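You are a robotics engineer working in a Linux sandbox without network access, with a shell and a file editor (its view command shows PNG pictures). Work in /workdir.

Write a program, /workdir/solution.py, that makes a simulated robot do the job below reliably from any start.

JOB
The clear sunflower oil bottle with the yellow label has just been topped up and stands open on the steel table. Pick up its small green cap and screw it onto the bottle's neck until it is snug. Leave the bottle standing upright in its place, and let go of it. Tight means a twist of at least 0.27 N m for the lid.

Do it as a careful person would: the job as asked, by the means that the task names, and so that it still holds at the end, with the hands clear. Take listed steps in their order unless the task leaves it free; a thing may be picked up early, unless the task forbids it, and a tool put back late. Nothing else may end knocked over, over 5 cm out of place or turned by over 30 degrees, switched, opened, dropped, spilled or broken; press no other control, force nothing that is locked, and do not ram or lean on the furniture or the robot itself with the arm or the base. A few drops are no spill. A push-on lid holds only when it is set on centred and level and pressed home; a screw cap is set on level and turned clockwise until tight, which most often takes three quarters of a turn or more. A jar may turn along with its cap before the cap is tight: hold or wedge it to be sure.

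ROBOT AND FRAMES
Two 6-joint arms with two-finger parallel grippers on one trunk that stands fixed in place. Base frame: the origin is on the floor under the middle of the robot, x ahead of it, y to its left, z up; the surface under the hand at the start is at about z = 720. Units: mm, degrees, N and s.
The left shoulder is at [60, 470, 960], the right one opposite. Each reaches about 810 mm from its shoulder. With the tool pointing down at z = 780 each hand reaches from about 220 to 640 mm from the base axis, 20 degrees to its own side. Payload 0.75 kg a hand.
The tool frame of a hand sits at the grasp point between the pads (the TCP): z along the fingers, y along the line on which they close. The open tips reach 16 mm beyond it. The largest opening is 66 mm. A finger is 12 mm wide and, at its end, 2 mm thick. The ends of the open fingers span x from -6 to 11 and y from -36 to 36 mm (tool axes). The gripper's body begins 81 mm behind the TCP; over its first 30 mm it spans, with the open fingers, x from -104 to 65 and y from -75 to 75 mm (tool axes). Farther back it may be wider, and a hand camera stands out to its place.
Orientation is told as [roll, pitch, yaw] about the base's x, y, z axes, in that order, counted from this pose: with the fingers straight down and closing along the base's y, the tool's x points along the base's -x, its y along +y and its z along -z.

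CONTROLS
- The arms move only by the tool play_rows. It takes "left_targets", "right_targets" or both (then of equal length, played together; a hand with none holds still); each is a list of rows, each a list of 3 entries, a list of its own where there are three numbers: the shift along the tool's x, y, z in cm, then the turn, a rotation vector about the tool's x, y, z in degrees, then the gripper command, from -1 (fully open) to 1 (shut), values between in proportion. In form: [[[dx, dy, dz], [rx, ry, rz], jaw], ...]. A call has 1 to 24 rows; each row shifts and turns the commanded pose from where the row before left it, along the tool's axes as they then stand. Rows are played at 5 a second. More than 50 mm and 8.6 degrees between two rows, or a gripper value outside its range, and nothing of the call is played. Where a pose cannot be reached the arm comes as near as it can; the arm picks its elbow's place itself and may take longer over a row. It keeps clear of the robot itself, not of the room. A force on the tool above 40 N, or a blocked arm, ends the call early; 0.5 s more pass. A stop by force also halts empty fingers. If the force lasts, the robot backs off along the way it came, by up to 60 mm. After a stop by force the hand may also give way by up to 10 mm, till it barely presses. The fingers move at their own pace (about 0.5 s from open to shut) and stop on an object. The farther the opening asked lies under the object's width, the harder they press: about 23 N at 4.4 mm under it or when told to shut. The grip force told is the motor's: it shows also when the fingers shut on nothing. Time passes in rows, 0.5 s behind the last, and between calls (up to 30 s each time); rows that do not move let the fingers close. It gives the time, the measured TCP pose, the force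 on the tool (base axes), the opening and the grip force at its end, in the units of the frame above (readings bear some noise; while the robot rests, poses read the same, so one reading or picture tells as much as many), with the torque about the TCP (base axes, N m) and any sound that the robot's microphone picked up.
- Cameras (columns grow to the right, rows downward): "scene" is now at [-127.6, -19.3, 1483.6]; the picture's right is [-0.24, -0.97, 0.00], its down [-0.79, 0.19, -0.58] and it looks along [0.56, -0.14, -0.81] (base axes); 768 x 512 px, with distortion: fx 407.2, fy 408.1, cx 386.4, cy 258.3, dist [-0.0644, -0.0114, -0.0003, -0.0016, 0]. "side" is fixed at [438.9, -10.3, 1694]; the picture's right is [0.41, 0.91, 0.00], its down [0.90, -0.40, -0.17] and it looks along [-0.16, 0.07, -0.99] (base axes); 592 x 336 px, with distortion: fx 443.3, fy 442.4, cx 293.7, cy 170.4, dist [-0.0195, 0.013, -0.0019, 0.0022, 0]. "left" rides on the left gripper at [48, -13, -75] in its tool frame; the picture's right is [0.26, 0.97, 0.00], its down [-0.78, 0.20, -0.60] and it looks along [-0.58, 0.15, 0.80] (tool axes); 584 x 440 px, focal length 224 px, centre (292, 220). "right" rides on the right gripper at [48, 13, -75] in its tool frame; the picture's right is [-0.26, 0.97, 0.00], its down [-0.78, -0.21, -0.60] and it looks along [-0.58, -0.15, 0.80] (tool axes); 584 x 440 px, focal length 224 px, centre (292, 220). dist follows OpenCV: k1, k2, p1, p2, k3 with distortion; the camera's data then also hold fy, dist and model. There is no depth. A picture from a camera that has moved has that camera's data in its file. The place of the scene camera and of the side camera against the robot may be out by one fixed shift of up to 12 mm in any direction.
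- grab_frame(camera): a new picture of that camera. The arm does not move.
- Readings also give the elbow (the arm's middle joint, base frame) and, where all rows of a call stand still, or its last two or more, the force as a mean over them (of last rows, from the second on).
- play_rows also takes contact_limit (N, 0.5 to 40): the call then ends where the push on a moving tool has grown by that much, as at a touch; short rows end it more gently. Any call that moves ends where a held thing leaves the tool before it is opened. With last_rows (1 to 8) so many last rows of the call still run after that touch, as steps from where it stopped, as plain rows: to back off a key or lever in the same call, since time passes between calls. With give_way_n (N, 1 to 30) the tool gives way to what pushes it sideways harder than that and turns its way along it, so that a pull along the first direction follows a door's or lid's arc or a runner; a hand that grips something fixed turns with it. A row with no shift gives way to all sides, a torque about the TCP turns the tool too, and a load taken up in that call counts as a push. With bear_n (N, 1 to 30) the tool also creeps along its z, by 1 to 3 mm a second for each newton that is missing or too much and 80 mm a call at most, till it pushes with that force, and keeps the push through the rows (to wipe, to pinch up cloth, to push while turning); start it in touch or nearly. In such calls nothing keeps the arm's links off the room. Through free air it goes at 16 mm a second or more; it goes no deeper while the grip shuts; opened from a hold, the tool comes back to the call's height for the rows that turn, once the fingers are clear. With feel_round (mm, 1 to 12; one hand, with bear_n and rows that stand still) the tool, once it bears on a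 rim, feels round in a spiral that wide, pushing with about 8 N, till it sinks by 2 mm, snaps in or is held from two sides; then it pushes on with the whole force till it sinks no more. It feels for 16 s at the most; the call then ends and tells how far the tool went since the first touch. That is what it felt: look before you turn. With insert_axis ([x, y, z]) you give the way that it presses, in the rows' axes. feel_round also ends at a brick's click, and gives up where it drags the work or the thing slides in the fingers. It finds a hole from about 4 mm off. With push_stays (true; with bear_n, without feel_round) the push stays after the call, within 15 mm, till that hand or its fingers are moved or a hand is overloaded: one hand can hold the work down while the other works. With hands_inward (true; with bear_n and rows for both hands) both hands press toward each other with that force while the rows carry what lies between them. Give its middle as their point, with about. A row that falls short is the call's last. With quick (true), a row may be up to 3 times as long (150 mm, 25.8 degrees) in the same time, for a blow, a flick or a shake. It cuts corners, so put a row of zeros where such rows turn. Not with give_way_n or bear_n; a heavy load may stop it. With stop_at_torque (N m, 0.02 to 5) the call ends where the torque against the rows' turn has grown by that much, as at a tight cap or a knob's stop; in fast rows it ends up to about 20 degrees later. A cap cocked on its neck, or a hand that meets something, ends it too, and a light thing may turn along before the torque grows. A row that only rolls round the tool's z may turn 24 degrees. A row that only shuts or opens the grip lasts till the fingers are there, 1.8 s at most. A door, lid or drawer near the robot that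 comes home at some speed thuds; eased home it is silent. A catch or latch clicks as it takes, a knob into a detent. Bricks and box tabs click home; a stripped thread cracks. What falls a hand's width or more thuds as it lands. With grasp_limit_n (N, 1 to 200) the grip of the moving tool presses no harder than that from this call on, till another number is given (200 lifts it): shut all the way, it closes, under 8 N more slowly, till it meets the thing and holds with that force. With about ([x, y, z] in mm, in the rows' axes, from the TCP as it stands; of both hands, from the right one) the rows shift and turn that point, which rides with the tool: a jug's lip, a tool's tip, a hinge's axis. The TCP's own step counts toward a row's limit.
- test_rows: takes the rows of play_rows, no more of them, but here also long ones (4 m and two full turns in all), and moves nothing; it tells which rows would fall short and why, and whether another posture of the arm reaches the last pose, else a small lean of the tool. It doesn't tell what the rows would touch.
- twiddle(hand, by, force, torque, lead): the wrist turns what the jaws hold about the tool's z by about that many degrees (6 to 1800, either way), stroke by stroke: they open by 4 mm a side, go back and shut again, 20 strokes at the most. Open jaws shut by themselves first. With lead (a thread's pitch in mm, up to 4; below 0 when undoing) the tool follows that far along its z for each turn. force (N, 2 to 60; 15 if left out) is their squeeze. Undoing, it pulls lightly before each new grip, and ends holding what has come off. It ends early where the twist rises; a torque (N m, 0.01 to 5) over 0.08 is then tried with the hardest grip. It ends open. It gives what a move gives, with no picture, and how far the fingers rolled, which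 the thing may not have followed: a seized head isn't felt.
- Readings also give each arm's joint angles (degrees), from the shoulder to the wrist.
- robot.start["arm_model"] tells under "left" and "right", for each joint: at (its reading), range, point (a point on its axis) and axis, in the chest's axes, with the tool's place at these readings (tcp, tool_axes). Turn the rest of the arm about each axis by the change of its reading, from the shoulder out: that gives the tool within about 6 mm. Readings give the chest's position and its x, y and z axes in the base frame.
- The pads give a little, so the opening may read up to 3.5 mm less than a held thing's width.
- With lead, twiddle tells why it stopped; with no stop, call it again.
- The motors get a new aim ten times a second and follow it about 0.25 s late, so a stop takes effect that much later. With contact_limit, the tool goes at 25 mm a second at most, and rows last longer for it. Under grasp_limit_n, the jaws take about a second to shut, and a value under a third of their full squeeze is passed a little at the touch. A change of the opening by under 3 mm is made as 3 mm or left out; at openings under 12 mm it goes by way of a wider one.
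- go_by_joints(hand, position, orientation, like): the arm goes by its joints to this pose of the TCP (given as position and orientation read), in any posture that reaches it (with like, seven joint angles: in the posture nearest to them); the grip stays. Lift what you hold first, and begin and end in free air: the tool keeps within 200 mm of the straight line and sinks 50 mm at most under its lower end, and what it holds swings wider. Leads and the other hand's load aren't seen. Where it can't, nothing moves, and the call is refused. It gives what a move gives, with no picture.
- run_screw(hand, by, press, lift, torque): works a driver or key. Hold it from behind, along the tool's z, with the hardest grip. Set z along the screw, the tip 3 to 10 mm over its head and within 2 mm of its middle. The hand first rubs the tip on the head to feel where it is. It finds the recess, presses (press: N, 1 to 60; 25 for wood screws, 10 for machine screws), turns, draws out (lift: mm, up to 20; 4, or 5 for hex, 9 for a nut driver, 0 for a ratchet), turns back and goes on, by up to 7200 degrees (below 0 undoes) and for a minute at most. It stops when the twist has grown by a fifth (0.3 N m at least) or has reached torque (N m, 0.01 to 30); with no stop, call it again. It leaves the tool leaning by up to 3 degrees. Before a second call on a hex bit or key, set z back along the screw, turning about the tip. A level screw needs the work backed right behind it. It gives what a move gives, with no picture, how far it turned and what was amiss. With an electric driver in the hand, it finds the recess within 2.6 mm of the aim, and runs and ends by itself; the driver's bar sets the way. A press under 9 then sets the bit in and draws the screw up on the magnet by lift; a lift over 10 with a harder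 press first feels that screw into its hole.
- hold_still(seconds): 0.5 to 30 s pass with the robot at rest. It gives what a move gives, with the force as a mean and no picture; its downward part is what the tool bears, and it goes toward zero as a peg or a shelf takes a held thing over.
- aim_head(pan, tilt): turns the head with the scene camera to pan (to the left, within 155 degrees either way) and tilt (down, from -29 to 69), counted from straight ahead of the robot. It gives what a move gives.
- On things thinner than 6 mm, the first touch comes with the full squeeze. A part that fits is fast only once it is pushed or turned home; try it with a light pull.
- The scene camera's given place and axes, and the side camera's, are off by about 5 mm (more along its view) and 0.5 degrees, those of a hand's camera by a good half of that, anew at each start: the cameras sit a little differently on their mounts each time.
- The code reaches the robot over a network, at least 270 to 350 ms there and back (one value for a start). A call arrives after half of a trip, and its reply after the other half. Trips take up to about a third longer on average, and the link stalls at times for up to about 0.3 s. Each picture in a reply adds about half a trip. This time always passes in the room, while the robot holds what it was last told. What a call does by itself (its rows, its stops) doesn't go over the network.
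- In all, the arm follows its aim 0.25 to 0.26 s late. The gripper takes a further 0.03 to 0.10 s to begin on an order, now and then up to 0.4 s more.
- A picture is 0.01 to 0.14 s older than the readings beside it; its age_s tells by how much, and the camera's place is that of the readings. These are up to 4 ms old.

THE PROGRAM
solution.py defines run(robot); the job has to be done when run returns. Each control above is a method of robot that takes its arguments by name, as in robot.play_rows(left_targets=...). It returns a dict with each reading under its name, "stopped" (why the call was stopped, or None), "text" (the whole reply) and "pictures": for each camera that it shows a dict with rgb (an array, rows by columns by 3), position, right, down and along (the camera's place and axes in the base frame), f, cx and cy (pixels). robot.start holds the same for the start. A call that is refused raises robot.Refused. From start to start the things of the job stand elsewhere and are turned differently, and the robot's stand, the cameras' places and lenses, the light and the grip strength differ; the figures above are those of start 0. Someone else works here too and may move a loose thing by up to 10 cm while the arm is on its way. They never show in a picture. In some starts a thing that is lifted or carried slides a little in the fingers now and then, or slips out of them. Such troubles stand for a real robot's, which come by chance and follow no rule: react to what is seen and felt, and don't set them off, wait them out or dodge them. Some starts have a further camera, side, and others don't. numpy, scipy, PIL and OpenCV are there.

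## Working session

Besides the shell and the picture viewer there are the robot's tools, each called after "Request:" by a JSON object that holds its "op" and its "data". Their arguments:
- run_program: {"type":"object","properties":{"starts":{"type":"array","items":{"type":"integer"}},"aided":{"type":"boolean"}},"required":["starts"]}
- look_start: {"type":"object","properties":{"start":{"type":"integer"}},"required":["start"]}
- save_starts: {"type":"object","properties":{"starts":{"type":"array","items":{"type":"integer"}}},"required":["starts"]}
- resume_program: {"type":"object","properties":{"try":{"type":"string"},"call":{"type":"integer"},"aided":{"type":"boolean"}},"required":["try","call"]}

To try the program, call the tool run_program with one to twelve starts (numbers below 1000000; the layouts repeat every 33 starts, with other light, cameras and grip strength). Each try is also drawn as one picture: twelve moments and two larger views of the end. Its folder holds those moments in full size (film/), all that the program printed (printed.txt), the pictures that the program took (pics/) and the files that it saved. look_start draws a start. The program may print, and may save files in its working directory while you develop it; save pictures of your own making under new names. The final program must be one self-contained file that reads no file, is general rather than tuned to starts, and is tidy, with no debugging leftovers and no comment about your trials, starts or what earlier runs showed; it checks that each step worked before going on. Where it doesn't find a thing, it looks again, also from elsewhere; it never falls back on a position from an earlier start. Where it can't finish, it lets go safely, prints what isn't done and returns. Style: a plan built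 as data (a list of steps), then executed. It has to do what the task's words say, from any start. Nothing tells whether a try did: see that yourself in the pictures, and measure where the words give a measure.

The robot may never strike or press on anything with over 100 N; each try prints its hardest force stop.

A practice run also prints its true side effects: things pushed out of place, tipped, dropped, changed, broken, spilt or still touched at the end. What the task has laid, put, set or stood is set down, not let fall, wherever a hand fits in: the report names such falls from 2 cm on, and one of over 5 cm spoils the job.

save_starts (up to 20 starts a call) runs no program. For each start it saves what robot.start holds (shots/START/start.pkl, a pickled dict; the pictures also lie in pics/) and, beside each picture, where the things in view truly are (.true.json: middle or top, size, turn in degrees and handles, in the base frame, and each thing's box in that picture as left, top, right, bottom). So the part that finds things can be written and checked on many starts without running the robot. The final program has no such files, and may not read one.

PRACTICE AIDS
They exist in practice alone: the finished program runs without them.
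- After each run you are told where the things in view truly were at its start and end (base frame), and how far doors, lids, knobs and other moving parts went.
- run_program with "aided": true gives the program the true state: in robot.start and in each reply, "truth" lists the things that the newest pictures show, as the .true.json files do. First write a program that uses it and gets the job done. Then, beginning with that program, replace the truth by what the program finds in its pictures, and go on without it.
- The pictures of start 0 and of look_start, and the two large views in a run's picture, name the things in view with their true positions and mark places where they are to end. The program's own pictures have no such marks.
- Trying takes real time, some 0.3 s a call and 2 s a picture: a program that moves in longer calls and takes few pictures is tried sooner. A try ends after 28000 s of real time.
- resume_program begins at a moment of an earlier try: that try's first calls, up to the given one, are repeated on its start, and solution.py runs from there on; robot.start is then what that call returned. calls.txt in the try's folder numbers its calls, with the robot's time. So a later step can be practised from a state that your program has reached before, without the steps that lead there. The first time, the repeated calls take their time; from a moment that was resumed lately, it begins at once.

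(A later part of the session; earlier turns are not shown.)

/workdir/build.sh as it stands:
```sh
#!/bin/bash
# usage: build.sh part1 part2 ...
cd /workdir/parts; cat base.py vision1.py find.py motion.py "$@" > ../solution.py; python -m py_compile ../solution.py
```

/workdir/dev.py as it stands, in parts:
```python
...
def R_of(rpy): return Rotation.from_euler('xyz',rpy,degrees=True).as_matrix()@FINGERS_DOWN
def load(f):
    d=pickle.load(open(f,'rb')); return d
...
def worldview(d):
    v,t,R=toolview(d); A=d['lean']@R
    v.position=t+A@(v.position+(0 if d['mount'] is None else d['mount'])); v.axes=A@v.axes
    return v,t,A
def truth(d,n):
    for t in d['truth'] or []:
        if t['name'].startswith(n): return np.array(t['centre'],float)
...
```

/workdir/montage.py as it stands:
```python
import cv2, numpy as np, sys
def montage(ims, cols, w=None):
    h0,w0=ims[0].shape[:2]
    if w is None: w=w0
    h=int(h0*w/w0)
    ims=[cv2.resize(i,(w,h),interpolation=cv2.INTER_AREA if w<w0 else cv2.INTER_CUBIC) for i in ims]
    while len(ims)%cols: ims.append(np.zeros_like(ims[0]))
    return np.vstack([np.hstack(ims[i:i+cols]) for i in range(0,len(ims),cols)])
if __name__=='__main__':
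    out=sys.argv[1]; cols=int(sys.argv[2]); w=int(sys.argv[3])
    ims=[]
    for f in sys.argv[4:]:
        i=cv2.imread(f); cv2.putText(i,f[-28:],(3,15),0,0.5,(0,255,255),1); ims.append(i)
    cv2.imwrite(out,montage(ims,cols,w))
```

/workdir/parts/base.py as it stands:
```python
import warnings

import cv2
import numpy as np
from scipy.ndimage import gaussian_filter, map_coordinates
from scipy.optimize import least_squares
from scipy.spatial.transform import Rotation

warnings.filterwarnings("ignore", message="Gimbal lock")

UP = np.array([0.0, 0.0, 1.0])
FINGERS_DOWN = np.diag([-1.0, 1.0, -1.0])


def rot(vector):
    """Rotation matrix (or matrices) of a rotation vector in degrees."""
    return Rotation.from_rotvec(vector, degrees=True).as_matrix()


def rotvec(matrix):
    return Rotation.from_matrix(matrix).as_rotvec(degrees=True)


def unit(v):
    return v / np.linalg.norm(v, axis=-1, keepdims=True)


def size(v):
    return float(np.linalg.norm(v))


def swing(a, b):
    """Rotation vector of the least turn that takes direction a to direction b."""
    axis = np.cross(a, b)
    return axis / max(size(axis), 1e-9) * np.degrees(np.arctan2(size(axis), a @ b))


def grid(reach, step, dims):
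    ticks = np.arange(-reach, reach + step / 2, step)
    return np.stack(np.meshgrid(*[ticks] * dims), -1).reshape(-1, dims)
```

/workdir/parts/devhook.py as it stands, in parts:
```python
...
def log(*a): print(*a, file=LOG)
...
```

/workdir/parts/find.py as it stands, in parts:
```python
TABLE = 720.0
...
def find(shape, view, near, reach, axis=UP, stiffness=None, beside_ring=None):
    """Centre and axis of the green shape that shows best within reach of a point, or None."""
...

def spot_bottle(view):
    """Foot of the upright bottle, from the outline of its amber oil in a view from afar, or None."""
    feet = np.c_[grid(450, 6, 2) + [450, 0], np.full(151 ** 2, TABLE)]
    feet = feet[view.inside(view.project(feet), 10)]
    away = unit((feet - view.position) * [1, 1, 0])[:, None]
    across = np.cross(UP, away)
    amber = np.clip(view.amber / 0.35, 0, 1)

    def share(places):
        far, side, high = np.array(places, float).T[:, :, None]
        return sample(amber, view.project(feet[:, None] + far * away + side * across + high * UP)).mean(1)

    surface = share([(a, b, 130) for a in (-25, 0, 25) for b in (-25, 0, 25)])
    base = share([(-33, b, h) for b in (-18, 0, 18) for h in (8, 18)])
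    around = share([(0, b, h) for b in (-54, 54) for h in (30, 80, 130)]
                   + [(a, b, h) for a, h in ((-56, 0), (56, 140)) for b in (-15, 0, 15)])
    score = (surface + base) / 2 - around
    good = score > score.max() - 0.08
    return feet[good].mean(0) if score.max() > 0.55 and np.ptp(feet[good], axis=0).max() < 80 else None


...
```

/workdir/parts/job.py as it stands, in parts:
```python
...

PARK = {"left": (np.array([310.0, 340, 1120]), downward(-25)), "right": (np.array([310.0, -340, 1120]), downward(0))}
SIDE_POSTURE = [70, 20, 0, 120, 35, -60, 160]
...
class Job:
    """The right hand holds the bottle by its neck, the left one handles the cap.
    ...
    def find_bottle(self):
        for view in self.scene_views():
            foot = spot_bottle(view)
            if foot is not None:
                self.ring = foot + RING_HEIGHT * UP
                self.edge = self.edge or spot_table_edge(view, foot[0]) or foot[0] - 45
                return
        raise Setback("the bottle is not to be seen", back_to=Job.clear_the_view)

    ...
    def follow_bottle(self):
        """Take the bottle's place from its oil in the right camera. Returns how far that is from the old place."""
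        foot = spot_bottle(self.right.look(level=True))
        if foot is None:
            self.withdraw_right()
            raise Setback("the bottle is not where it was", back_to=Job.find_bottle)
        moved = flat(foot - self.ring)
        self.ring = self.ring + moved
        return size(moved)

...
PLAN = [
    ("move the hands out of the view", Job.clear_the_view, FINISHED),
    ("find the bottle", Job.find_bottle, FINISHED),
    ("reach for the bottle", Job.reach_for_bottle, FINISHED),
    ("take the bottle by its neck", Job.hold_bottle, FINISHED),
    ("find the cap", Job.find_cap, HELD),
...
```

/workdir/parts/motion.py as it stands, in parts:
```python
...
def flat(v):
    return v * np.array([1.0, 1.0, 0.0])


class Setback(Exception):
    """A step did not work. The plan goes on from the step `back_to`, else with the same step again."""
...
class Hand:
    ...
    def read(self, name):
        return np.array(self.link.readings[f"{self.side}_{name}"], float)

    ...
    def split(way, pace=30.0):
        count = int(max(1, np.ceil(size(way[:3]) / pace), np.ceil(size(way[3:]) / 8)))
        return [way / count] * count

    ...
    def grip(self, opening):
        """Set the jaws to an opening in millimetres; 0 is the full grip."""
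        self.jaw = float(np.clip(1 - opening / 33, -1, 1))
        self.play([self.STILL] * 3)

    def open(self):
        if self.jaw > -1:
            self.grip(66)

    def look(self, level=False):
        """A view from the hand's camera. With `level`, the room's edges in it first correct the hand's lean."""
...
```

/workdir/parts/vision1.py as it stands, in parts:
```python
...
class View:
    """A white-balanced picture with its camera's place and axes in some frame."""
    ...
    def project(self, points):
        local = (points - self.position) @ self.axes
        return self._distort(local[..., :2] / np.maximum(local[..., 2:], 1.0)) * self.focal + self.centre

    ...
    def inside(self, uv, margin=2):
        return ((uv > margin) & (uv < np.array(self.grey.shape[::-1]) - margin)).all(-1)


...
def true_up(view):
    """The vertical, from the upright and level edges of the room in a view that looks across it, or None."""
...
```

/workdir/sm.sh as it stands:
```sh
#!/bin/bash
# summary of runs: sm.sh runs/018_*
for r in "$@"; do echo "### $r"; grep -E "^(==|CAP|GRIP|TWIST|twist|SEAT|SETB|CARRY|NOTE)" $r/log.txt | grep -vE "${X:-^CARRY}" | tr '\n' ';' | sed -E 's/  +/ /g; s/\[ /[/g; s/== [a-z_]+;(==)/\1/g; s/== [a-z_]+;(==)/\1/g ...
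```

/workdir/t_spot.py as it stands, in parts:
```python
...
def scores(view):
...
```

View /workdir/viz/a.png

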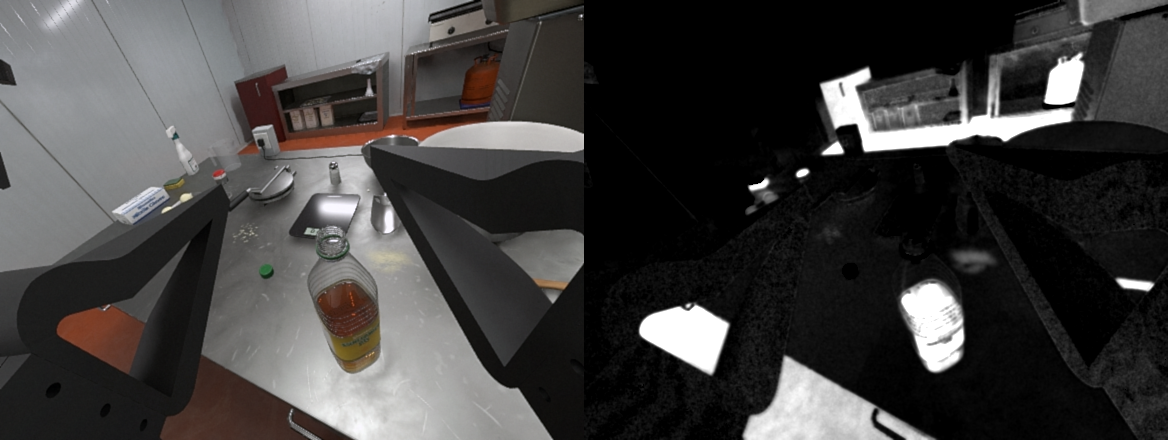

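```bash
cd /workdir && python - <<'EOF'
s=open('parts/find.py').read()
a='''def spot_bottle(view):
    """Foot of the upright bottle, from the outline of its amber oil in a view from afar, or None."""
    feet = np.c_[grid(450, 6, 2) + [450, 0], np.full(151 ** 2, TABLE)]
    feet = feet[view.inside(view.project(feet), 10)]
'''
b='''def spot_bottle(view, near, reach):
    """Foot of the upright bottle within reach of a place, from the outline of its amber oil, or None."""
    places = grid(reach, 6, 2) + near[:2]
    feet = np.c_[places, np.full(len(places), TABLE)]
    feet = feet[view.inside(view.project(feet), 10)]
    if len(feet) == 0:
        return None
'''
assert a in s; open('parts/find.py','w').write(s.replace(a,b))
s=open('parts/job.py').read()
s=s.replace("foot = spot_bottle(view)","foot = spot_bottle(view, WORKPLACE, 450)").replace("foot = spot_bottle(self.right.look(level=True))","foot = spot_bottle(self.right.look(level=True), self.ring, 150)")
s=s.replace("PARK = {","WORKPLACE = np.array([450.0, 0, TABLE])  # middle of the part of the table that the hands reach\nPARK = {")
open('parts/job.py','w').write(s)
EOF
cat > t_spot2.py <<'EOF'
from t_spot import *
from multiprocessing import Pool
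def one(f):
    d=load(f); T=truth(d,'sun')
    if T is None: return None
    if d['cam']=='scene': v=View(d['pic'])
    else:
        v,t,A=worldview(d); up=true_up(v)
        if up is not None:
            turn=rot(swing(up,UP)); v.position=t+turn@(v.position-t); v.axes=turn@v.axes
    feet,s=scores(v); dist=np.linalg.norm(flat(feet-T),axis=1)
    lim=np.ones(len(feet),bool) if d['cam']=='scene' else dist<290
    got=spot_bottle(v,np.array([450.,0,720]) if d['cam']=='scene' else T,450 if d['cam']=='scene' else 150)
    return f[5:],d['cam'],s[dist<40].max(),s[(dist>70)&lim].max(),None if got is None else size(flat(got-T))
fs=[f for f in glob.glob('runs/0[12]*/s*_scene_find_bottle.pkl')+glob.glob('runs/0[12]*/s*_right_reach_for_bottle.pkl') if int(f[5:8])>=17]
with Pool(4) as p: R=[r for r in p.map(one,fs) if r]
for cam in('scene','right'):
    r=[x for x in R if x[1]==cam]; print(cam,len(r),'none',sum(x[4] is None for x in r),'maxerr',max(x[4] or 0 for x in r))
    for x in sorted(r,key=lambda x:x[2]-x[3])[:5]: print('  ',x[0],'%.2f %.2f'%x[2:4],x[4])
EOF
python t_spot2.py; ./sm.sh runs/024_start17 runs/024_start31 runs/024_start30| cut -c1-1500
```

```text
scene 66 none 0 maxerr 23.08679276123039
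   017_start5/s01_scene_find_bottle.pkl 0.78 0.48 9.772932215135475
   024_start38/s01_scene_find_bottle.pkl 0.79 0.48 6.000000000000006
   018_start10/s01_scene_find_bottle.pkl 0.79 0.46 17.69180601295413
   021_start20/s01_scene_find_bottle.pkl 0.75 0.37 10.776012666083496
   018_start6/s01_scene_find_bottle.pkl 0.88 0.48 3.371549634630277
right 128 none 0 maxerr 43.84315479321966
   018_start13/s02_right_reach_for_bottle.pkl 0.75 0.56 3.7947331922020733
   024_start29/s02_right_reach_for_bottle.pkl 0.83 0.58 4.47213595499958
   024_start35/s02_right_reach_for_bottle.pkl 0.81 0.55 34.058772731852805
   024_start29/s03_right_reach_for_bottle.pkl 0.84 0.56 3.0
   018_start7/s03_right_reach_for_bottle.pkl 0.86 0.57 21.213203435596427
### runs/024_start17
== bring_bottle
== set_cap_on;CAP off [-12.3 11.4 35.8] turn [-0. 0. 0.] ;CAP off [-0.3 0.3 36.5] turn [-0.6 2.] ;CAP off [-1.6 -0.4 27.3] turn [1. 1.6] ;CAP off [0. 0.9 36.8] turn [0. -0.5] ;CAP off [0.4 0.3 26.9] turn [2.3 -2.5] ;CAP off [0.4 2. 35.6] turn [1.3 -1.6] ;CAP off [-0.2 1.6 35.9] turn [-1.1 2.] ;CAP off [-1.6 -0.8 27.5] turn [1.5 0.5] ;CAP off [1.9 2.4 35.5] turn [-1.2 0.3] ;CAP off [1.1 1.7 36.4] turn [-0.1 -0.2] ;CAP off [0.4 -0.1 27.7] turn [1.1 -0.4] ;CAP off [1. 0.7 35.5] turn [0.1 -0.4] ;CAP off [0.2 0.1 27.7] turn [0.9 -0.4] ;CAP off [0.9 1.5 36.4] turn [-0.1 -0.5] ;CAP off [1. -0.6 27.7] turn [1.1 -0.1] ;CAP off [0.3 2.2 35.8] turn [-1. -0.1] ;CAP off [0.2 0.8 27.7] turn [0.6 -0.1] ;CAP off [0.9 0.5 35.9] turn [-0.4 0.2] ;CAP off [0.4 -0.4 27.7] turn [1.3 -0.1] ;CAP off [-0.5 1.3 35.6] turn [-0.6 -0.5] ;CAP off [-0.7 0.2 20.6] turn [-0.5 -0.2] ;CAP off [-0.2 -0.3 16.1] turn [0.5 -0.5] 
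== screw_cap;GRIP off [0.1 2.8 16.3 1.5];GRIP off [0.2 -0.5 -0.6 0.4];TWIST 0.05 at -3;TWIST -0.48 at 96 0.07 at 96 0.47 at 96 0.47 at 98 0.52 at 100 0.43 at 103 0.42 at 104 0.35 at 107 0.28 at 109 0.29 at 111
== check_seat;SEAT (([5.4, 2.4, 12.9]), ([-0.4, 0.4,]))
== withdraw_right;
### runs/024_start31
== bring_bottle
== set_cap_on;CAP off [-19.2 14.2 45. ] turn [-0. -0. 0.] ;CAP off [-1. -1. 37.6] turn [2.7 -3.] ;CAP off [-0.2 2.9 35.4] turn [-0.3 -0.7] ;CAP off [-2.1 -2. 35.6] turn [-0.6 2.1] ;CAP off [-0.8 1.7 35. ] turn [1.6 -2.6] ;CAP off [-0.3 0.3 36.4] turn [0.4 -0.1] ;CAP off [1.1 0.6 27.4] turn [1. -0.5] ;CAP off [-0.1 0.7 35.4] turn [1. -0.7] ;CAP off [-0.6 -0.2 27.6] turn [1.2 -0.8] ;CAP off [-0.6 -0.3 35.5] turn [1.1 -0.7] ;CAP off [-0.2 -1.9 27.6] turn [1.4 -0.8] ;CAP off [0.2 1.4 36.1] turn [1.2 -0.8] ;CAP off [0.3 1.4 27.5] turn [1.4 -1.1] ;CAP off [-1. 0.3 35. ] turn [1.6 -1.8] ;CAP off [0. 1. 27.2] turn [1.8 -1.1] ;CAP off [-0.7 -1.6 33.9] turn [2.3 -1.7] ;CAP off [-0.2 0.7 36.8] turn [-2.2 3.5] ;CAP off [-0.6 -0.5 39. ] turn [2. -2.1] ;CAP off [-0.2 2.2 35.7] turn [-1.5 0.1] ;CAP off [0.1 0.8 28.3] turn [-0.1 -0.5] ;CAP off [-0.9 -0.1 35.4] turn [2. -1.3] ;CAP off [-0.4 -1.6 20.7] turn [-0.5 -0.3] ;CAP off [-0.7 -1.1 16.7] turn [0.8 -0.2] 
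== screw_cap;GRIP off [-0.7 -0.5 1.7 2.9];GRIP off [-1.5 0.2 -0.2 0.4];TWIST 0.05 at -3;TWIST -0.39 at 109 0.06 at 109 0.40 at 110 0.44 at 112 0.48 at 114 0.47 at 116 0.53 at 118 0.38 at 120 0.35 at 122 0.36 at 124 0.33 at 126 0.51 at 128
== check_seat;SEAT (([-1.2, -0.4, 13.7]), ([-0.1, 0.1,]))
== withdraw_right;
### runs/024_start30
== bring_bottle
== set_cap_on;CAP off [-6.7 7.9 42. ] turn [0. -0. 0.] ;CAP off [-0.7 0.4 35.2] turn [2.8 -4.4] ;CAP off [0. 0.7 34.5] turn [-0.3 0.9] ;CAP off [-0.5 0.3 19.3] turn [-0.9 0.3] ;CAP off [-0.2 -0.1 16.1] turn [0.4 -0.2] 
== screw_cap;GRIP off [-1.5 -1.6 20.3 1.1];GRIP off [0.5 0.7 -1.2 0.5];TWIST 0.04 at -2;TWIST -0.37 at 109 0.18 at 109 0.39 at 110 0.40 at 112 0.40 at 114 0.43 at 116 0.34 at 118 0.36 at 120 0.37 at 122 0.36 at 124 0.34 at 126;TWIST -0.46 at 129 0.08 at 129 0.40 at 129 0.49 at 131 0.48 at 133 0.54 at 135 0.56 at 137 0.58 at 139 0.54 at 141 0.58 at 143 0.61 at 144
== check_seat;SEAT (([0.5, 4.4, 13. ]), ([-0.6, 0.4,]))
== withdraw_right;
```

```bash
cd /workdir && cat > t_slip.py <<'EOF'
from dev import *
import os
for run in sorted(glob.glob('runs/0[12]*')):
    if int(run[5:8])<17: continue
    out=[]
    for f in sorted(glob.glob(run+'/s*_*.pkl'),key=lambda f:int(f.split('/s')[-1].split('_')[0])):
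        if 'bring_bottle' in f or 'set_cap_on' in f:
            d=load(f); t=[x for x in d['truth'] or [] if x['name']=='lid']
            if t and t[0]['centre'][2]>750:
                r=d['read']; R=R_of(r['left_orientation'])
                out.append((f.split('_')[-1][:3],(np.array(t[0]['centre'])-r['left_position'])@R,t[0]['tilt'],r['left_finger_gap']))
    if out:
        b=[o for o in out if o[0]=='bot']; s=[o for o in out if o[0]!='bot']
        print(run[5:],'carry',(b[0][1],b[-1][1],b[0][2],b[-1][2]) if b else '', 'set',(s[0][1],s[0][2],s[0][3]) if s else '')
EOF
python t_slip.py | sed -E 's/array//g; s/  +/ /g' | cut -c1-150
```

```text
017_start0 carry (([ 0.7, -1.2, 9.5]), ([ 1.5, -1.1, 9.8]), 2, 2) set (([ 0.7, -1.3, 9.4]), 2, 35.2)
017_start14 carry (([-0.6, -5.4, 10.4]), ([ 0.2, -5.4, 10.9]), 3, 3) set (([-9.6, 4.2, 12.3]), 3, 35.1)
017_start5 carry (([-1.6, -5.3, 9.6]), ([-1.2, -4.8, 9.9]), 2, 2) set (([-8.2, -2.9, 9. ]), 1, 34.8)
018_start1 carry (([ 4.2, -0.9, 13. ]), ([ 3.8, -0.5, 13.2]), 2, 2) set (([ 8.3, -2. , 12. ]), 4, 34.8)
018_start10 carry (([-1.9, -1.3, 9.5]), ([-1.3, -1.2, 10.1]), 3, 3) set (([-4. , -1.3, 7.8]), 2, 35.1)
018_start11 carry (([ 2.9, 1.6, 10.9]), ([ 2.8, 1.4, 11.7]), 2, 2) set 
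018_start12 carry (([-2. , 0. , 8.7]), ([-1.5, 0.3, 9.3]), 1, 1) set (([-3.9, -0.1, 8.1]), 4, 34.6)
018_start13 carry (([-1.4, -1.8, 11. ]), ([-1. , -2.3, 11.9]), 2, 2) set (([-2.6, 1.1, 13.6]), 6, 34.6)
018_start2 carry (([-3.8, -3. , 13. ]), ([-3.7, -2.8, 12.3]), 1, 1) set (([-8.6, 5.1, 12.5]), 2, 35.0)
018_start3 carry (([ 2.7, -1.9, 15. ]), ([ 3.4, -2. , 14.4]), 4, 4) set (([ 4.5, -0.4, 16.2]), 4, 35.3)
018_start4 carry (([-1.4, -0.6, 12.6]), ([-1.6, -0.9, 12.1]), 1, 1) set (([-1.2, 4.1, 11.5]), 2, 35.4)
018_start6 carry (([ 1.9, 0.4, 12.4]), ([ 1.3, 1. , 12.4]), 0, 1) set (([ 0.7, 3.8, 12. ]), 4, 35.0)
018_start7 carry (([-1.2, -1.5, 9.2]), ([-0.4, -1.4, 9.1]), 0, 0) set (([-1.5, 3.4, 9.6]), 3, 35.1)
018_start8 carry (([ 3.8, 2.1, 10.8]), ([ 3.5, 2.5, 10.6]), 1, 1) set (([ 7.5, 0.6, 11.3]), 3, 34.9)
018_start9 carry (([ 6.6, 3.3, 12.3]), ([ 6.4, 2.9, 12.7]), 1, 1) set (([ 8.8, -4.9, 12.2]), 1, 35.0)
019_start0 carry (([ 1.8, -0.7, 11.6]), ([ 0.4, -0.7, 10.8]), 1, 2) set (([ 0.5, -1.3, 10. ]), 2, 35.2)
019_start11 carry (([ 3.7, 1.7, 10.8]), ([ 4.5, 1.9, 11. ]), 1, 1) set (([ 9.6, -1.7, 9. ]), 1, 35.1)
019_start12 carry (([-0.1, 0.3, 7.9]), ([0.2, 0.3, 7.9]), 1, 1) set (([-2.3, 0.1, 7.4]), 8, 35.0)
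019_start19 carry (([-2.5, -6.4, 9.9]), ([-3.7, -6.2, 10. ]), 2, 2) set (([-13.4, 1.3, 12.2]), 0, 34.9)
019_start21 carry (([ 2.3, 1. , 11. ]), ([ 2.4, 1.2, 11.2]), 2, 2) set (([ 0.7, 1.2, 12.1]), 1, 35.5)
019_start4 carry (([-1.3, -1. , 10. ]), ([-1.8, -0.6, 10.5]), 1, 1) set (([-1.6, 3.4, 9.7]), 3, 35.4)
020_start12 carry (([-2. , 0. , 10.1]), ([-1.9, 0.3, 9.9]), 1, 1) set (([-3.6, -0.2, 9.4]), 4, 34.6)
020_start4 carry (([-1.5, -0.1, 11.4]), ([-1.7, -0.6, 10.7]), 1, 1) set (([-1. , 3.5, 11. ]), 2, 35.4)
020_start6 carry (([-2.1, 0.2, 12.5]), ([-1.3, 0.2, 13.4]), 1, 1) set (([-2.4, 4.3, 13.5]), 1, 34.9)
021_start15 carry (([ 1.8, 0.6, 10.8]), ([ 1.3, 0.8, 11.1]), 2, 2) set (([ 2.6, 1.8, 12. ]), 3, 34.8)
021_start16 carry (([-0.1, -2.1, 9.9]), ([-0.6, -2. , 10.7]), 2, 2) set (([-4.8, 2.6, 13.5]), 2, 35.5)
021_start17 carry (([ 1.7, -5.3, 14.3]), ([ 1.5, -5.8, 13.5]), 2, 2) set (([ 5. , -0.2, 16.3]), 1, 34.7)
021_start18 carry (([ 3.4, 0.9, 11.1]), ([ 3.2, 1.3, 11. ]), 2, 2) set (([ 4.5, -2.3, 11.7]), 3, 34.9)
021_start20 carry (([-1.7, -0.3, 12.3]), ([-1.2, 0.2, 12.5]), 1, 1) set (([ 0.8, 2.4, 12.5]), 2, 34.7)
021_start22 carry (([ 1.4, 1.4, 11.9]), ([ 1.2, 2.2, 12.2]), 2, 2) set (([ 2.8, 2.4, 13.8]), 2, 34.6)
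021_start23 carry (([ 3.7, 2.8, 11.1]), ([ 3.2, 3.4, 10.7]), 2, 2) set (([ 8.4, -0.2, 12.1]), 1, 35.6)
021_start24 carry (([ 0.8, -0.1, 9.4]), ([0.5, 0.4, 9.2]), 0, 1) set (([0.7, 0.8, 9.4]), 6, 34.7)
021_start25 carry (([ 0.1, -2.8, 9.7]), ([ 0.3, -2.6, 10.3]), 1, 1) set (([-1.3, 5. , 14.7]), 7, 35.4)
021_start26 carry (([-1.4, -2.3, 8.7]), ([-1.2, -2.1, 9.3]), 1, 1) set (([-1.4, 1.9, 9.6]), 5, 34.8)
021_start27 carry (([-1.8, -2.8, 9.4]), ([-2. , -2.7, 9.9]), 2, 2) set (([-7.2, 5.3, 12.4]), 1, 35.0)
021_start28 carry (([ 0.5, -0.1, 11.1]), ([ 0.7, -0.2, 11.1]), 1, 1) set (([ 1.4, 0.8, 12.6]), 2, 34.8)
022_start17 carry (([-0.4, -5.6, 15. ]), ([-0.3, -5.3, 14.1]), 2, 3) set (([ 3.8, -0.9, 16.2]), 1, 34.7)
022_start25 carry (([-0.2, -2.6, 11.9]), ([ 0.8, -2.3, 12.2]), 0, 1) set (([-1.4, 5.2, 16.7]), 4, 35.4)
022_start28 carry (([ 3.1, -0.7, 11. ]), ([ 2.9, -0.6, 11. ]), 1, 2) set (([ 2.8, -0.2, 12.9]), 3, 35.1)
023_start17 carry (([ 2.1, -5.4, 14.9]), ([ 1.4, -4.9, 15.4]), 2, 2) set (([ 4.8, 0. , 17.1]), 0, 34.7)
023_start25 carry (([ 0.2, -2.3, 10.8]), ([ 0.4, -3.4, 10.7]), 0, 1) set (([-1.9, 4. , 16.3]), 6, 35.4)
023_start28 carry (([-1. , -0.3, 10.4]), ([-1. , -0.1, 10.6]), 2, 2) set (([-1.5, 1.1, 12.7]), 2, 34.8)
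024_start17 carry (([ 0.1, -6.2, 15.7]), ([ 0.4, -6. , 15.9]), 2, 2) set (([ 4.2, -1. , 19.6]), 2, 35.0)
024_start29 carry (([0.3, 1.5, 8.8]), ([0.2, 1.4, 8.2]), 2, 2) set (([2.5, 1.8, 9.3]), 1, 35.3)
024_start30 carry (([ 5. , 1.8, 12. ]), ([ 4.4, 1.7, 11.1]), 3, 3) set (([10.2, -1.1, 13.5]), 5, 35.1)
024_start31 carry (([ 1.1, -1.4, 10.7]), ([ 1.1, -0.9, 11.1]), 1, 2) set (([ 0.7, -0.4, 9.7]), 3, 35.2)
024_start33 carry (([ 1.9, -0.9, 10.8]), ([ 0.7, -1.2, 10.6]), 1, 2) set (([ 0.7, -1.9, 10.8]), 2, 35.0)
024_start34 carry (([ 2.3, -0.6, 11.9]), ([ 1.3, -1.3, 11.5]), 3, 3) set (([ 6. , -1.7, 10.5]), 4, 35.3)
024_start35 carry (([-2.8, -2.1, 11.4]), ([-4. , -3.6, 11.4]), 1, 1) set (([-8.9, 4.8, 11.4]), 2, 34.7)
024_start36 carry (([ 0.2, -1.9, 12.1]), ([ 0.4, -1.9, 12.1]), 2, 2) set (([ 1.6, -0. , 13.8]), 0, 35.2)
024_start37 carry (([-1.1, -0.3, 12. ]), ([-1.8, -0.3, 11.6]), 1, 1) set (([-1.4, 3.5, 11.8]), 3, 34.9)
024_start38 carry (([-3.8, -4. , 6.6]), ([-4.4, -4.2, 6.7]), 3, 3) set (([-11. , -2.9, 5.5]), 2, 34.8)
024_start39 carry (([ 0.3, 0.1, 11.5]), ([ 1.1, -0. , 11.4]), 1, 1) set (([-1. , 4.5, 12.7]), 3, 35.1)
```

```bash
cd /workdir && cat > parts/exp13.py <<'EOF'

MODE = {}
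def once(name):
    if MODE.get('m') == name and not MODE.get(name):
        MODE[name] = True; log('NOTE provoke', name); return True
def wrap(action, before=None, after=None):
    def f(self):
        if before: before(self)
        action(self)
        if after: after(self)
    f.__name__ = action.__name__
    for i, p in enumerate(PLAN):
        if p[1] is action: PLAN[i] = (p[0], f, p[2])
    setattr(Job, action.__name__, f)
def a_find_bottle(self):
    if once('moved'): self.ring = self.ring + np.array([-50., 80, 0])
    if once('moved2'): self.ring = self.ring + np.array([85., -40, 0])
def a_find_cap(self):
    if MODE['m'] in ('moved', 'moved2') and not MODE.get('c'):
        MODE['c'] = True; self.cap = self.cap + np.array([-40., 85, 0]) * (1 if MODE['m'] == 'moved' else 0.4)
def drop(self):
    self.left.grip(45); self.left.jaw = 1.0; self.left.grip(0)
def a_pick(self):
    if once('drop_lobby'): drop(self)
def a_bring_cap(self):
    if once('drop_neck'): drop(self)
def b_set(self):
    if MODE['m'] == 'giveup': raise Setback('provoked')
def b_screw(self):
    if MODE['m'] == 'giveup2': raise Setback('provoked')
wrap(Job.find_bottle, after=a_find_bottle); wrap(Job.find_cap, after=a_find_cap); wrap(Job.pick_cap, after=a_pick)
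wrap(Job.bring_cap, after=a_bring_cap); wrap(Job.set_cap_on, before=b_set); wrap(Job.screw_cap, before=b_screw)
_run = run
def run(robot):
    x = [t for t in robot.start['truth'] if t['name'].startswith('sun')][0]['centre'][0]
    MODE['m'] = {448: 'drop_lobby', 329: 'moved', 363: 'drop_neck', 312: 'giveup', 342: 'moved2', 346: 'giveup2', 528: 'drop_neck', 296: 'drop_lobby'}.get(int(round(x)), 'none')
    print('mode', MODE['m'])
    _run(robot)
EOF
./build.sh devhook.py job.py exp13.py && echo ok
```

```text
ok
```

Request:
{"op": "run_program", "data": {"starts": [32,33,34,35,37,38,39,36,29], "aided": true}}

```text
start 32: the program ran to its end; ended at 256 s after 148 calls; force stops 0; side effects: none; picture: runs/025_start32/film.png
truly, at the start (base frame, mm): lid middle [510.0, 130.0, 729.0], turned -90.0 degrees; sunflower oil bottle middle [409.0, -118.0, 856.0], turned -42.0 degrees
truly, at the end (base frame, mm): lid middle [407.0, -120.0, 988.0], turned -117.0 degrees; sunflower oil bottle middle [407.0, -120.0, 856.0], turned -49.0 degrees
truly, parts that move: right table drawer slides from 0 (shut) to 380 (open) mm: 0 at the start, 0 to 0 on the way, 0 at the end; kitchen scale tare button slides from 0 (shut) to 2 (open) mm: -0 at the start, -0 to -0 on the way, -0 at the end; middle table drawer slides from 0 (shut) to 380 (open) mm: 0 at the start, 0 to 0 on the way, 0 at the end; press plate turns from 0 (shut) to 112 (open) degrees: -0 at the start, -0 to -0 on the way, -0 at the end
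mode none
Done: the cap took 0.61 N m.

start 33: the program ran to its end; ended at 2639 s after 1146 calls; force stops 1, the hardest at 40 N; side effects: none; picture: runs/025_start33/film.png
truly, at the start (base frame, mm): lid middle [410.0, 130.0, 729.0], turned -90.0 degrees; sunflower oil bottle middle [448.0, 41.0, 856.0], turned 6.0 degrees
truly, at the end (base frame, mm): lid middle [356.0, 290.0, 729.0], turned -93.0 degrees; sunflower oil bottle middle [444.0, 38.0, 856.0], turned 5.0 degrees; kitchen scale tare button middle [564.0, -5.0, 739.0], slid to -0.0 (shut 0.0, open 2.0)
truly, parts that move: kitchen scale tare button slides from 0 (shut) to 2 (open) mm: -0 at the start, -0 to -0 on the way, -0 at the end; middle table drawer slides from 0 (shut) to 380 (open) mm: 0 at the start, 0 to 0 on the way, 0 at the end; press plate turns from 0 (shut) to 112 (open) degrees: -0 at the start, -0 to -0 on the way, -0 at the end
mode drop_lobby
make room to reach the cap: stopped in row 4 (right hand): the force on the tool passed its limit at 40 N (the readings are from after the stop); the commanded pose is now the measured one
bring the cap over the neck: the cap is not in the left hand
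set the cap on the neck: the cap does not go onto the neck
set the cap on the neck: the cap does not go onto the neck
set the cap on the neck: the cap does not go onto the neck
set the cap on the neck: the cap does not go onto the neck
set the cap on the neck: the cap does not go onto the neck
set the cap on the neck: the cap does not go onto the neck
set the cap on the neck: the cap does not go onto the neck
Not done: set the cap on the neck; screw the cap tight; check the cap's seat

start 34: the program ran to its end; ended at 270 s after 156 calls; force stops 0; side effects: none; picture: runs/025_start34/film.png
truly, at the start (base frame, mm): lid middle [460.0, 30.0, 729.0], turned -90.0 degrees; sunflower oil bottle middle [329.0, -39.0, 856.0], turned 124.0 degrees
truly, at the end (base frame, mm): lid middle [333.0, -33.0, 988.0], turned -101.0 degrees; sunflower oil bottle middle [333.0, -33.0, 856.0], turned 113.0 degrees
truly, parts that move: right table drawer slides from 0 (shut) to 380 (open) mm: 0 at the start, 0 to 0 on the way, 0 at the end; middle table drawer slides from 0 (shut) to 380 (open) mm: 0 at the start, 0 to 0 on the way, 0 at the end; press plate turns from 0 (shut) to 112 (open) degrees: -0 at the start, -0 to -0 on the way, -0 at the end; kitchen scale tare button slides from 0 (shut) to 2 (open) mm: -0 at the start, -0 to -0 on the way, -0 at the end
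mode moved
pick up the cap: the cap is not where it was
Done: the cap took 0.54 N m.

start 35: the program ran to its end; ended at 197 s after 125 calls; force stops 0; side effects: oil/cap on the floor; oil/cap was dropped, not set down; picture: runs/025_start35/film.png
truly, at the start (base frame, mm): lid middle [460.0, 130.0, 729.0], turned -90.0 degrees; sunflower oil bottle middle [363.0, 49.0, 856.0], turned -157.0 degrees
truly, at the end (base frame, mm): sunflower oil bottle middle [374.0, 56.0, 856.0], turned -157.0 degrees
truly, parts that move: kitchen scale tare button slides from 0 (shut) to 2 (open) mm: -0 at the start, -0 to -0 on the way, -0 at the end; middle table drawer slides from 0 (shut) to 380 (open) mm: 0 at the start, 0 to 0 on the way, 0 at the end; press plate turns from 0 (shut) to 112 (open) degrees: -0 at the start, -0 to -0 on the way, -0 at the end; right table drawer slides from 0 (shut) to 380 (open) mm: 0 at the start, 0 to 0 on the way, 0 at the end
mode drop_neck
set the cap on the neck: the cap is not in the left hand
make room to reach the cap: there is no room to reach the cap
make room to reach the cap: there is no room to reach the cap
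make room to reach the cap: there is no room to reach the cap
make room to reach the cap: there is no room to reach the cap
make room to reach the cap: there is no room to reach the cap
make room to reach the cap: there is no room to reach the cap
make room to reach the cap: there is no room to reach the cap
make room to reach the cap: there is no room to reach the cap
Not done: make room to reach the cap; pick up the cap; stand the bottle between the hands; bring the cap over the neck; set the cap on the neck; screw the cap tight; check the cap's seat

start 37: the program ran to its end; ended at 185 s after 103 calls; force stops 0; side effects: none; picture: runs/025_start37/film.png
truly, at the start (base frame, mm): lid middle [410.0, 80.0, 729.0], turned -90.0 degrees; sunflower oil bottle middle [312.0, -49.0, 856.0], turned 172.0 degrees
truly, at the end (base frame, mm): lid middle [335.0, 299.0, 729.0], turned -177.0 degrees; sunflower oil bottle middle [313.0, 24.0, 856.0], turned 179.0 degrees
truly, parts that move: kitchen scale tare button slides from 0 (shut) to 2 (open) mm: -0 at the start, -0 to -0 on the way, -0 at the end; middle table drawer slides from 0 (shut) to 380 (open) mm: 0 at the start, 0 to 0 on the way, 0 at the end; press plate turns from 0 (shut) to 112 (open) degrees: -0 at the start, -0 to -0 on the way, -0 at the end
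mode giveup
stand the bottle between the hands: the bottle has slid in the fingers
stand the bottle between the hands: the bottle has slid in the fingers
set the cap on the neck: provoked
set the cap on the neck: provoked
set the cap on the neck: provoked
set the cap on the neck: provoked
set the cap on the neck: provoked
set the cap on the neck: provoked
set the cap on the neck: provoked
put the bottle back in its place: the bottle has slid in the fingers
Not done: set the cap on the neck; screw the cap tight; check the cap's seat; put the bottle back in its place

start 38: the program ran to its end; ended at 342 s after 202 calls; force stops 0; side effects: none; picture: runs/025_start38/film.png
truly, at the start (base frame, mm): lid middle [410.0, 80.0, 729.0], turned -90.0 degrees; sunflower oil bottle middle [342.0, -138.0, 856.0], turned 104.0 degrees
truly, at the end (base frame, mm): lid middle [347.0, -137.0, 988.0], turned -125.0 degrees; sunflower oil bottle middle [347.0, -137.0, 856.0], turned 105.0 degrees
truly, parts that move: kitchen scale tare button slides from 0 (shut) to 2 (open) mm: -0 at the start, -0 to -0 on the way, -0 at the end; right table drawer slides from 0 (shut) to 380 (open) mm: 0 at the start, 0 to 0 on the way, 0 at the end; middle table drawer slides from 0 (shut) to 380 (open) mm: 0 at the start, 0 to 0 on the way, 0 at the end; press plate turns from 0 (shut) to 112 (open) degrees: -0 at the start, -0 to -0 on the way, -0 at the end
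mode moved2
stand the bottle between the hands: the bottle has slid in the fingers
stand the bottle between the hands: the bottle has slid in the fingers
stand the bottle between the hands: stopped in row 4 (right hand): the held thing left the tool; the commanded pose is now the measured one
stand the bottle between the hands: the bottle has slid in the fingers
Done: the cap took 0.57 N m.

start 39: the program ran to its end; ended at 161 s after 98 calls; force stops 0; side effects: none; picture: runs/025_start39/film.png
truly, at the start (base frame, mm): lid middle [410.0, 130.0, 729.0], turned -90.0 degrees; sunflower oil bottle middle [346.0, -137.0, 856.0], turned 155.0 degrees
truly, at the end (base frame, mm): lid middle [350.0, -128.0, 990.0], turned 165.0 degrees; sunflower oil bottle middle [350.0, -128.0, 856.0], turned 154.0 degrees
truly, parts that move: right table drawer slides from 0 (shut) to 380 (open) mm: 0 at the start, 0 to 0 on the way, 0 at the end; kitchen scale tare button slides from 0 (shut) to 2 (open) mm: -0 at the start, -0 to -0 on the way, -0 at the end; middle table drawer slides from 0 (shut) to 380 (open) mm: 0 at the start, 0 to 0 on the way, 0 at the end; press plate turns from 0 (shut) to 112 (open) degrees: -0 at the start, -0 to -0 on the way, -0 at the end
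mode giveup2
screw the cap tight: provoked
screw the cap tight: provoked
screw the cap tight: provoked
screw the cap tight: provoked
screw the cap tight: provoked
screw the cap tight: provoked
screw the cap tight: provoked
screw the cap tight: provoked
screw the cap tight: provoked
Not done: screw the cap tight; check the cap's seat

start 36: the program ran to its end; ended at 364 s after 221 calls; force stops 0; side effects: none; picture: runs/025_start36/film.png
truly, at the start (base frame, mm): lid middle [510.0, 30.0, 729.0], turned -90.0 degrees; sunflower oil bottle middle [528.0, -194.0, 856.0], turned -146.0 degrees
truly, at the end (base frame, mm): lid middle [535.0, -196.0, 987.0], turned 89.0 degrees; sunflower oil bottle middle [535.0, -196.0, 856.0], turned -154.0 degrees
truly, parts that move: kitchen scale tare button slides from 0 (shut) to 2 (open) mm: -0 at the start, -0 to -0 on the way, -0 at the end; right table drawer slides from 0 (shut) to 380 (open) mm: 0 at the start, 0 to 0 on the way, 0 at the end; middle table drawer slides from 0 (shut) to 380 (open) mm: 0 at the start, 0 to 0 on the way, 0 at the end; press plate turns from 0 (shut) to 112 (open) degrees: -0 at the start, -0 to -0 on the way, -0 at the end
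mode drop_neck
set the cap on the neck: the cap is not in the left hand
Done: the cap took 0.61 N m.

start 29: the program ran to its end; ended at 573 s after 317 calls; force stops 0; side effects: none; picture: runs/025_start29/film.png
truly, at the start (base frame, mm): lid middle [460.0, 80.0, 729.0], turned -90.0 degrees; sunflower oil bottle middle [296.0, -108.0, 856.0], turned 159.0 degrees
truly, at the end (base frame, mm): lid middle [303.0, -95.0, 1002.0], turned 15.0 degrees; sunflower oil bottle middle [300.0, -102.0, 856.0], turned 171.0 degrees
truly, parts that move: right table drawer slides from 0 (shut) to 380 (open) mm: 0 at the start, 0 to 0 on the way, 0 at the end; kitchen scale tare button slides from 0 (shut) to 2 (open) mm: -0 at the start, -0 to -0 on the way, -0 at the end; middle table drawer slides from 0 (shut) to 380 (open) mm: 0 at the start, 0 to 0 on the way, 0 at the end; press plate turns from 0 (shut) to 112 (open) degrees: -0 at the start, -0 to -0 on the way, -0 at the end
mode drop_lobby
stand the bottle between the hands: the bottle has slid in the fingers
bring the cap over the neck: the cap is not in the left hand
set the cap on the neck: stopped in row 5 (left hand): the held thing left the tool; the commanded pose is now the measured one
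set the cap on the neck: the cap is not in the left hand
find the cap: the cap is not to be seen
find the cap: the cap is not to be seen
find the cap: the cap is not to be seen
find the cap: the cap is not to be seen
find the cap: the cap is not to be seen
Not done: find the cap; make room to reach the cap; pick up the cap; stand the bottle between the hands; bring the cap over the neck; set the cap on the neck; screw the cap tight; check the cap's seat
```

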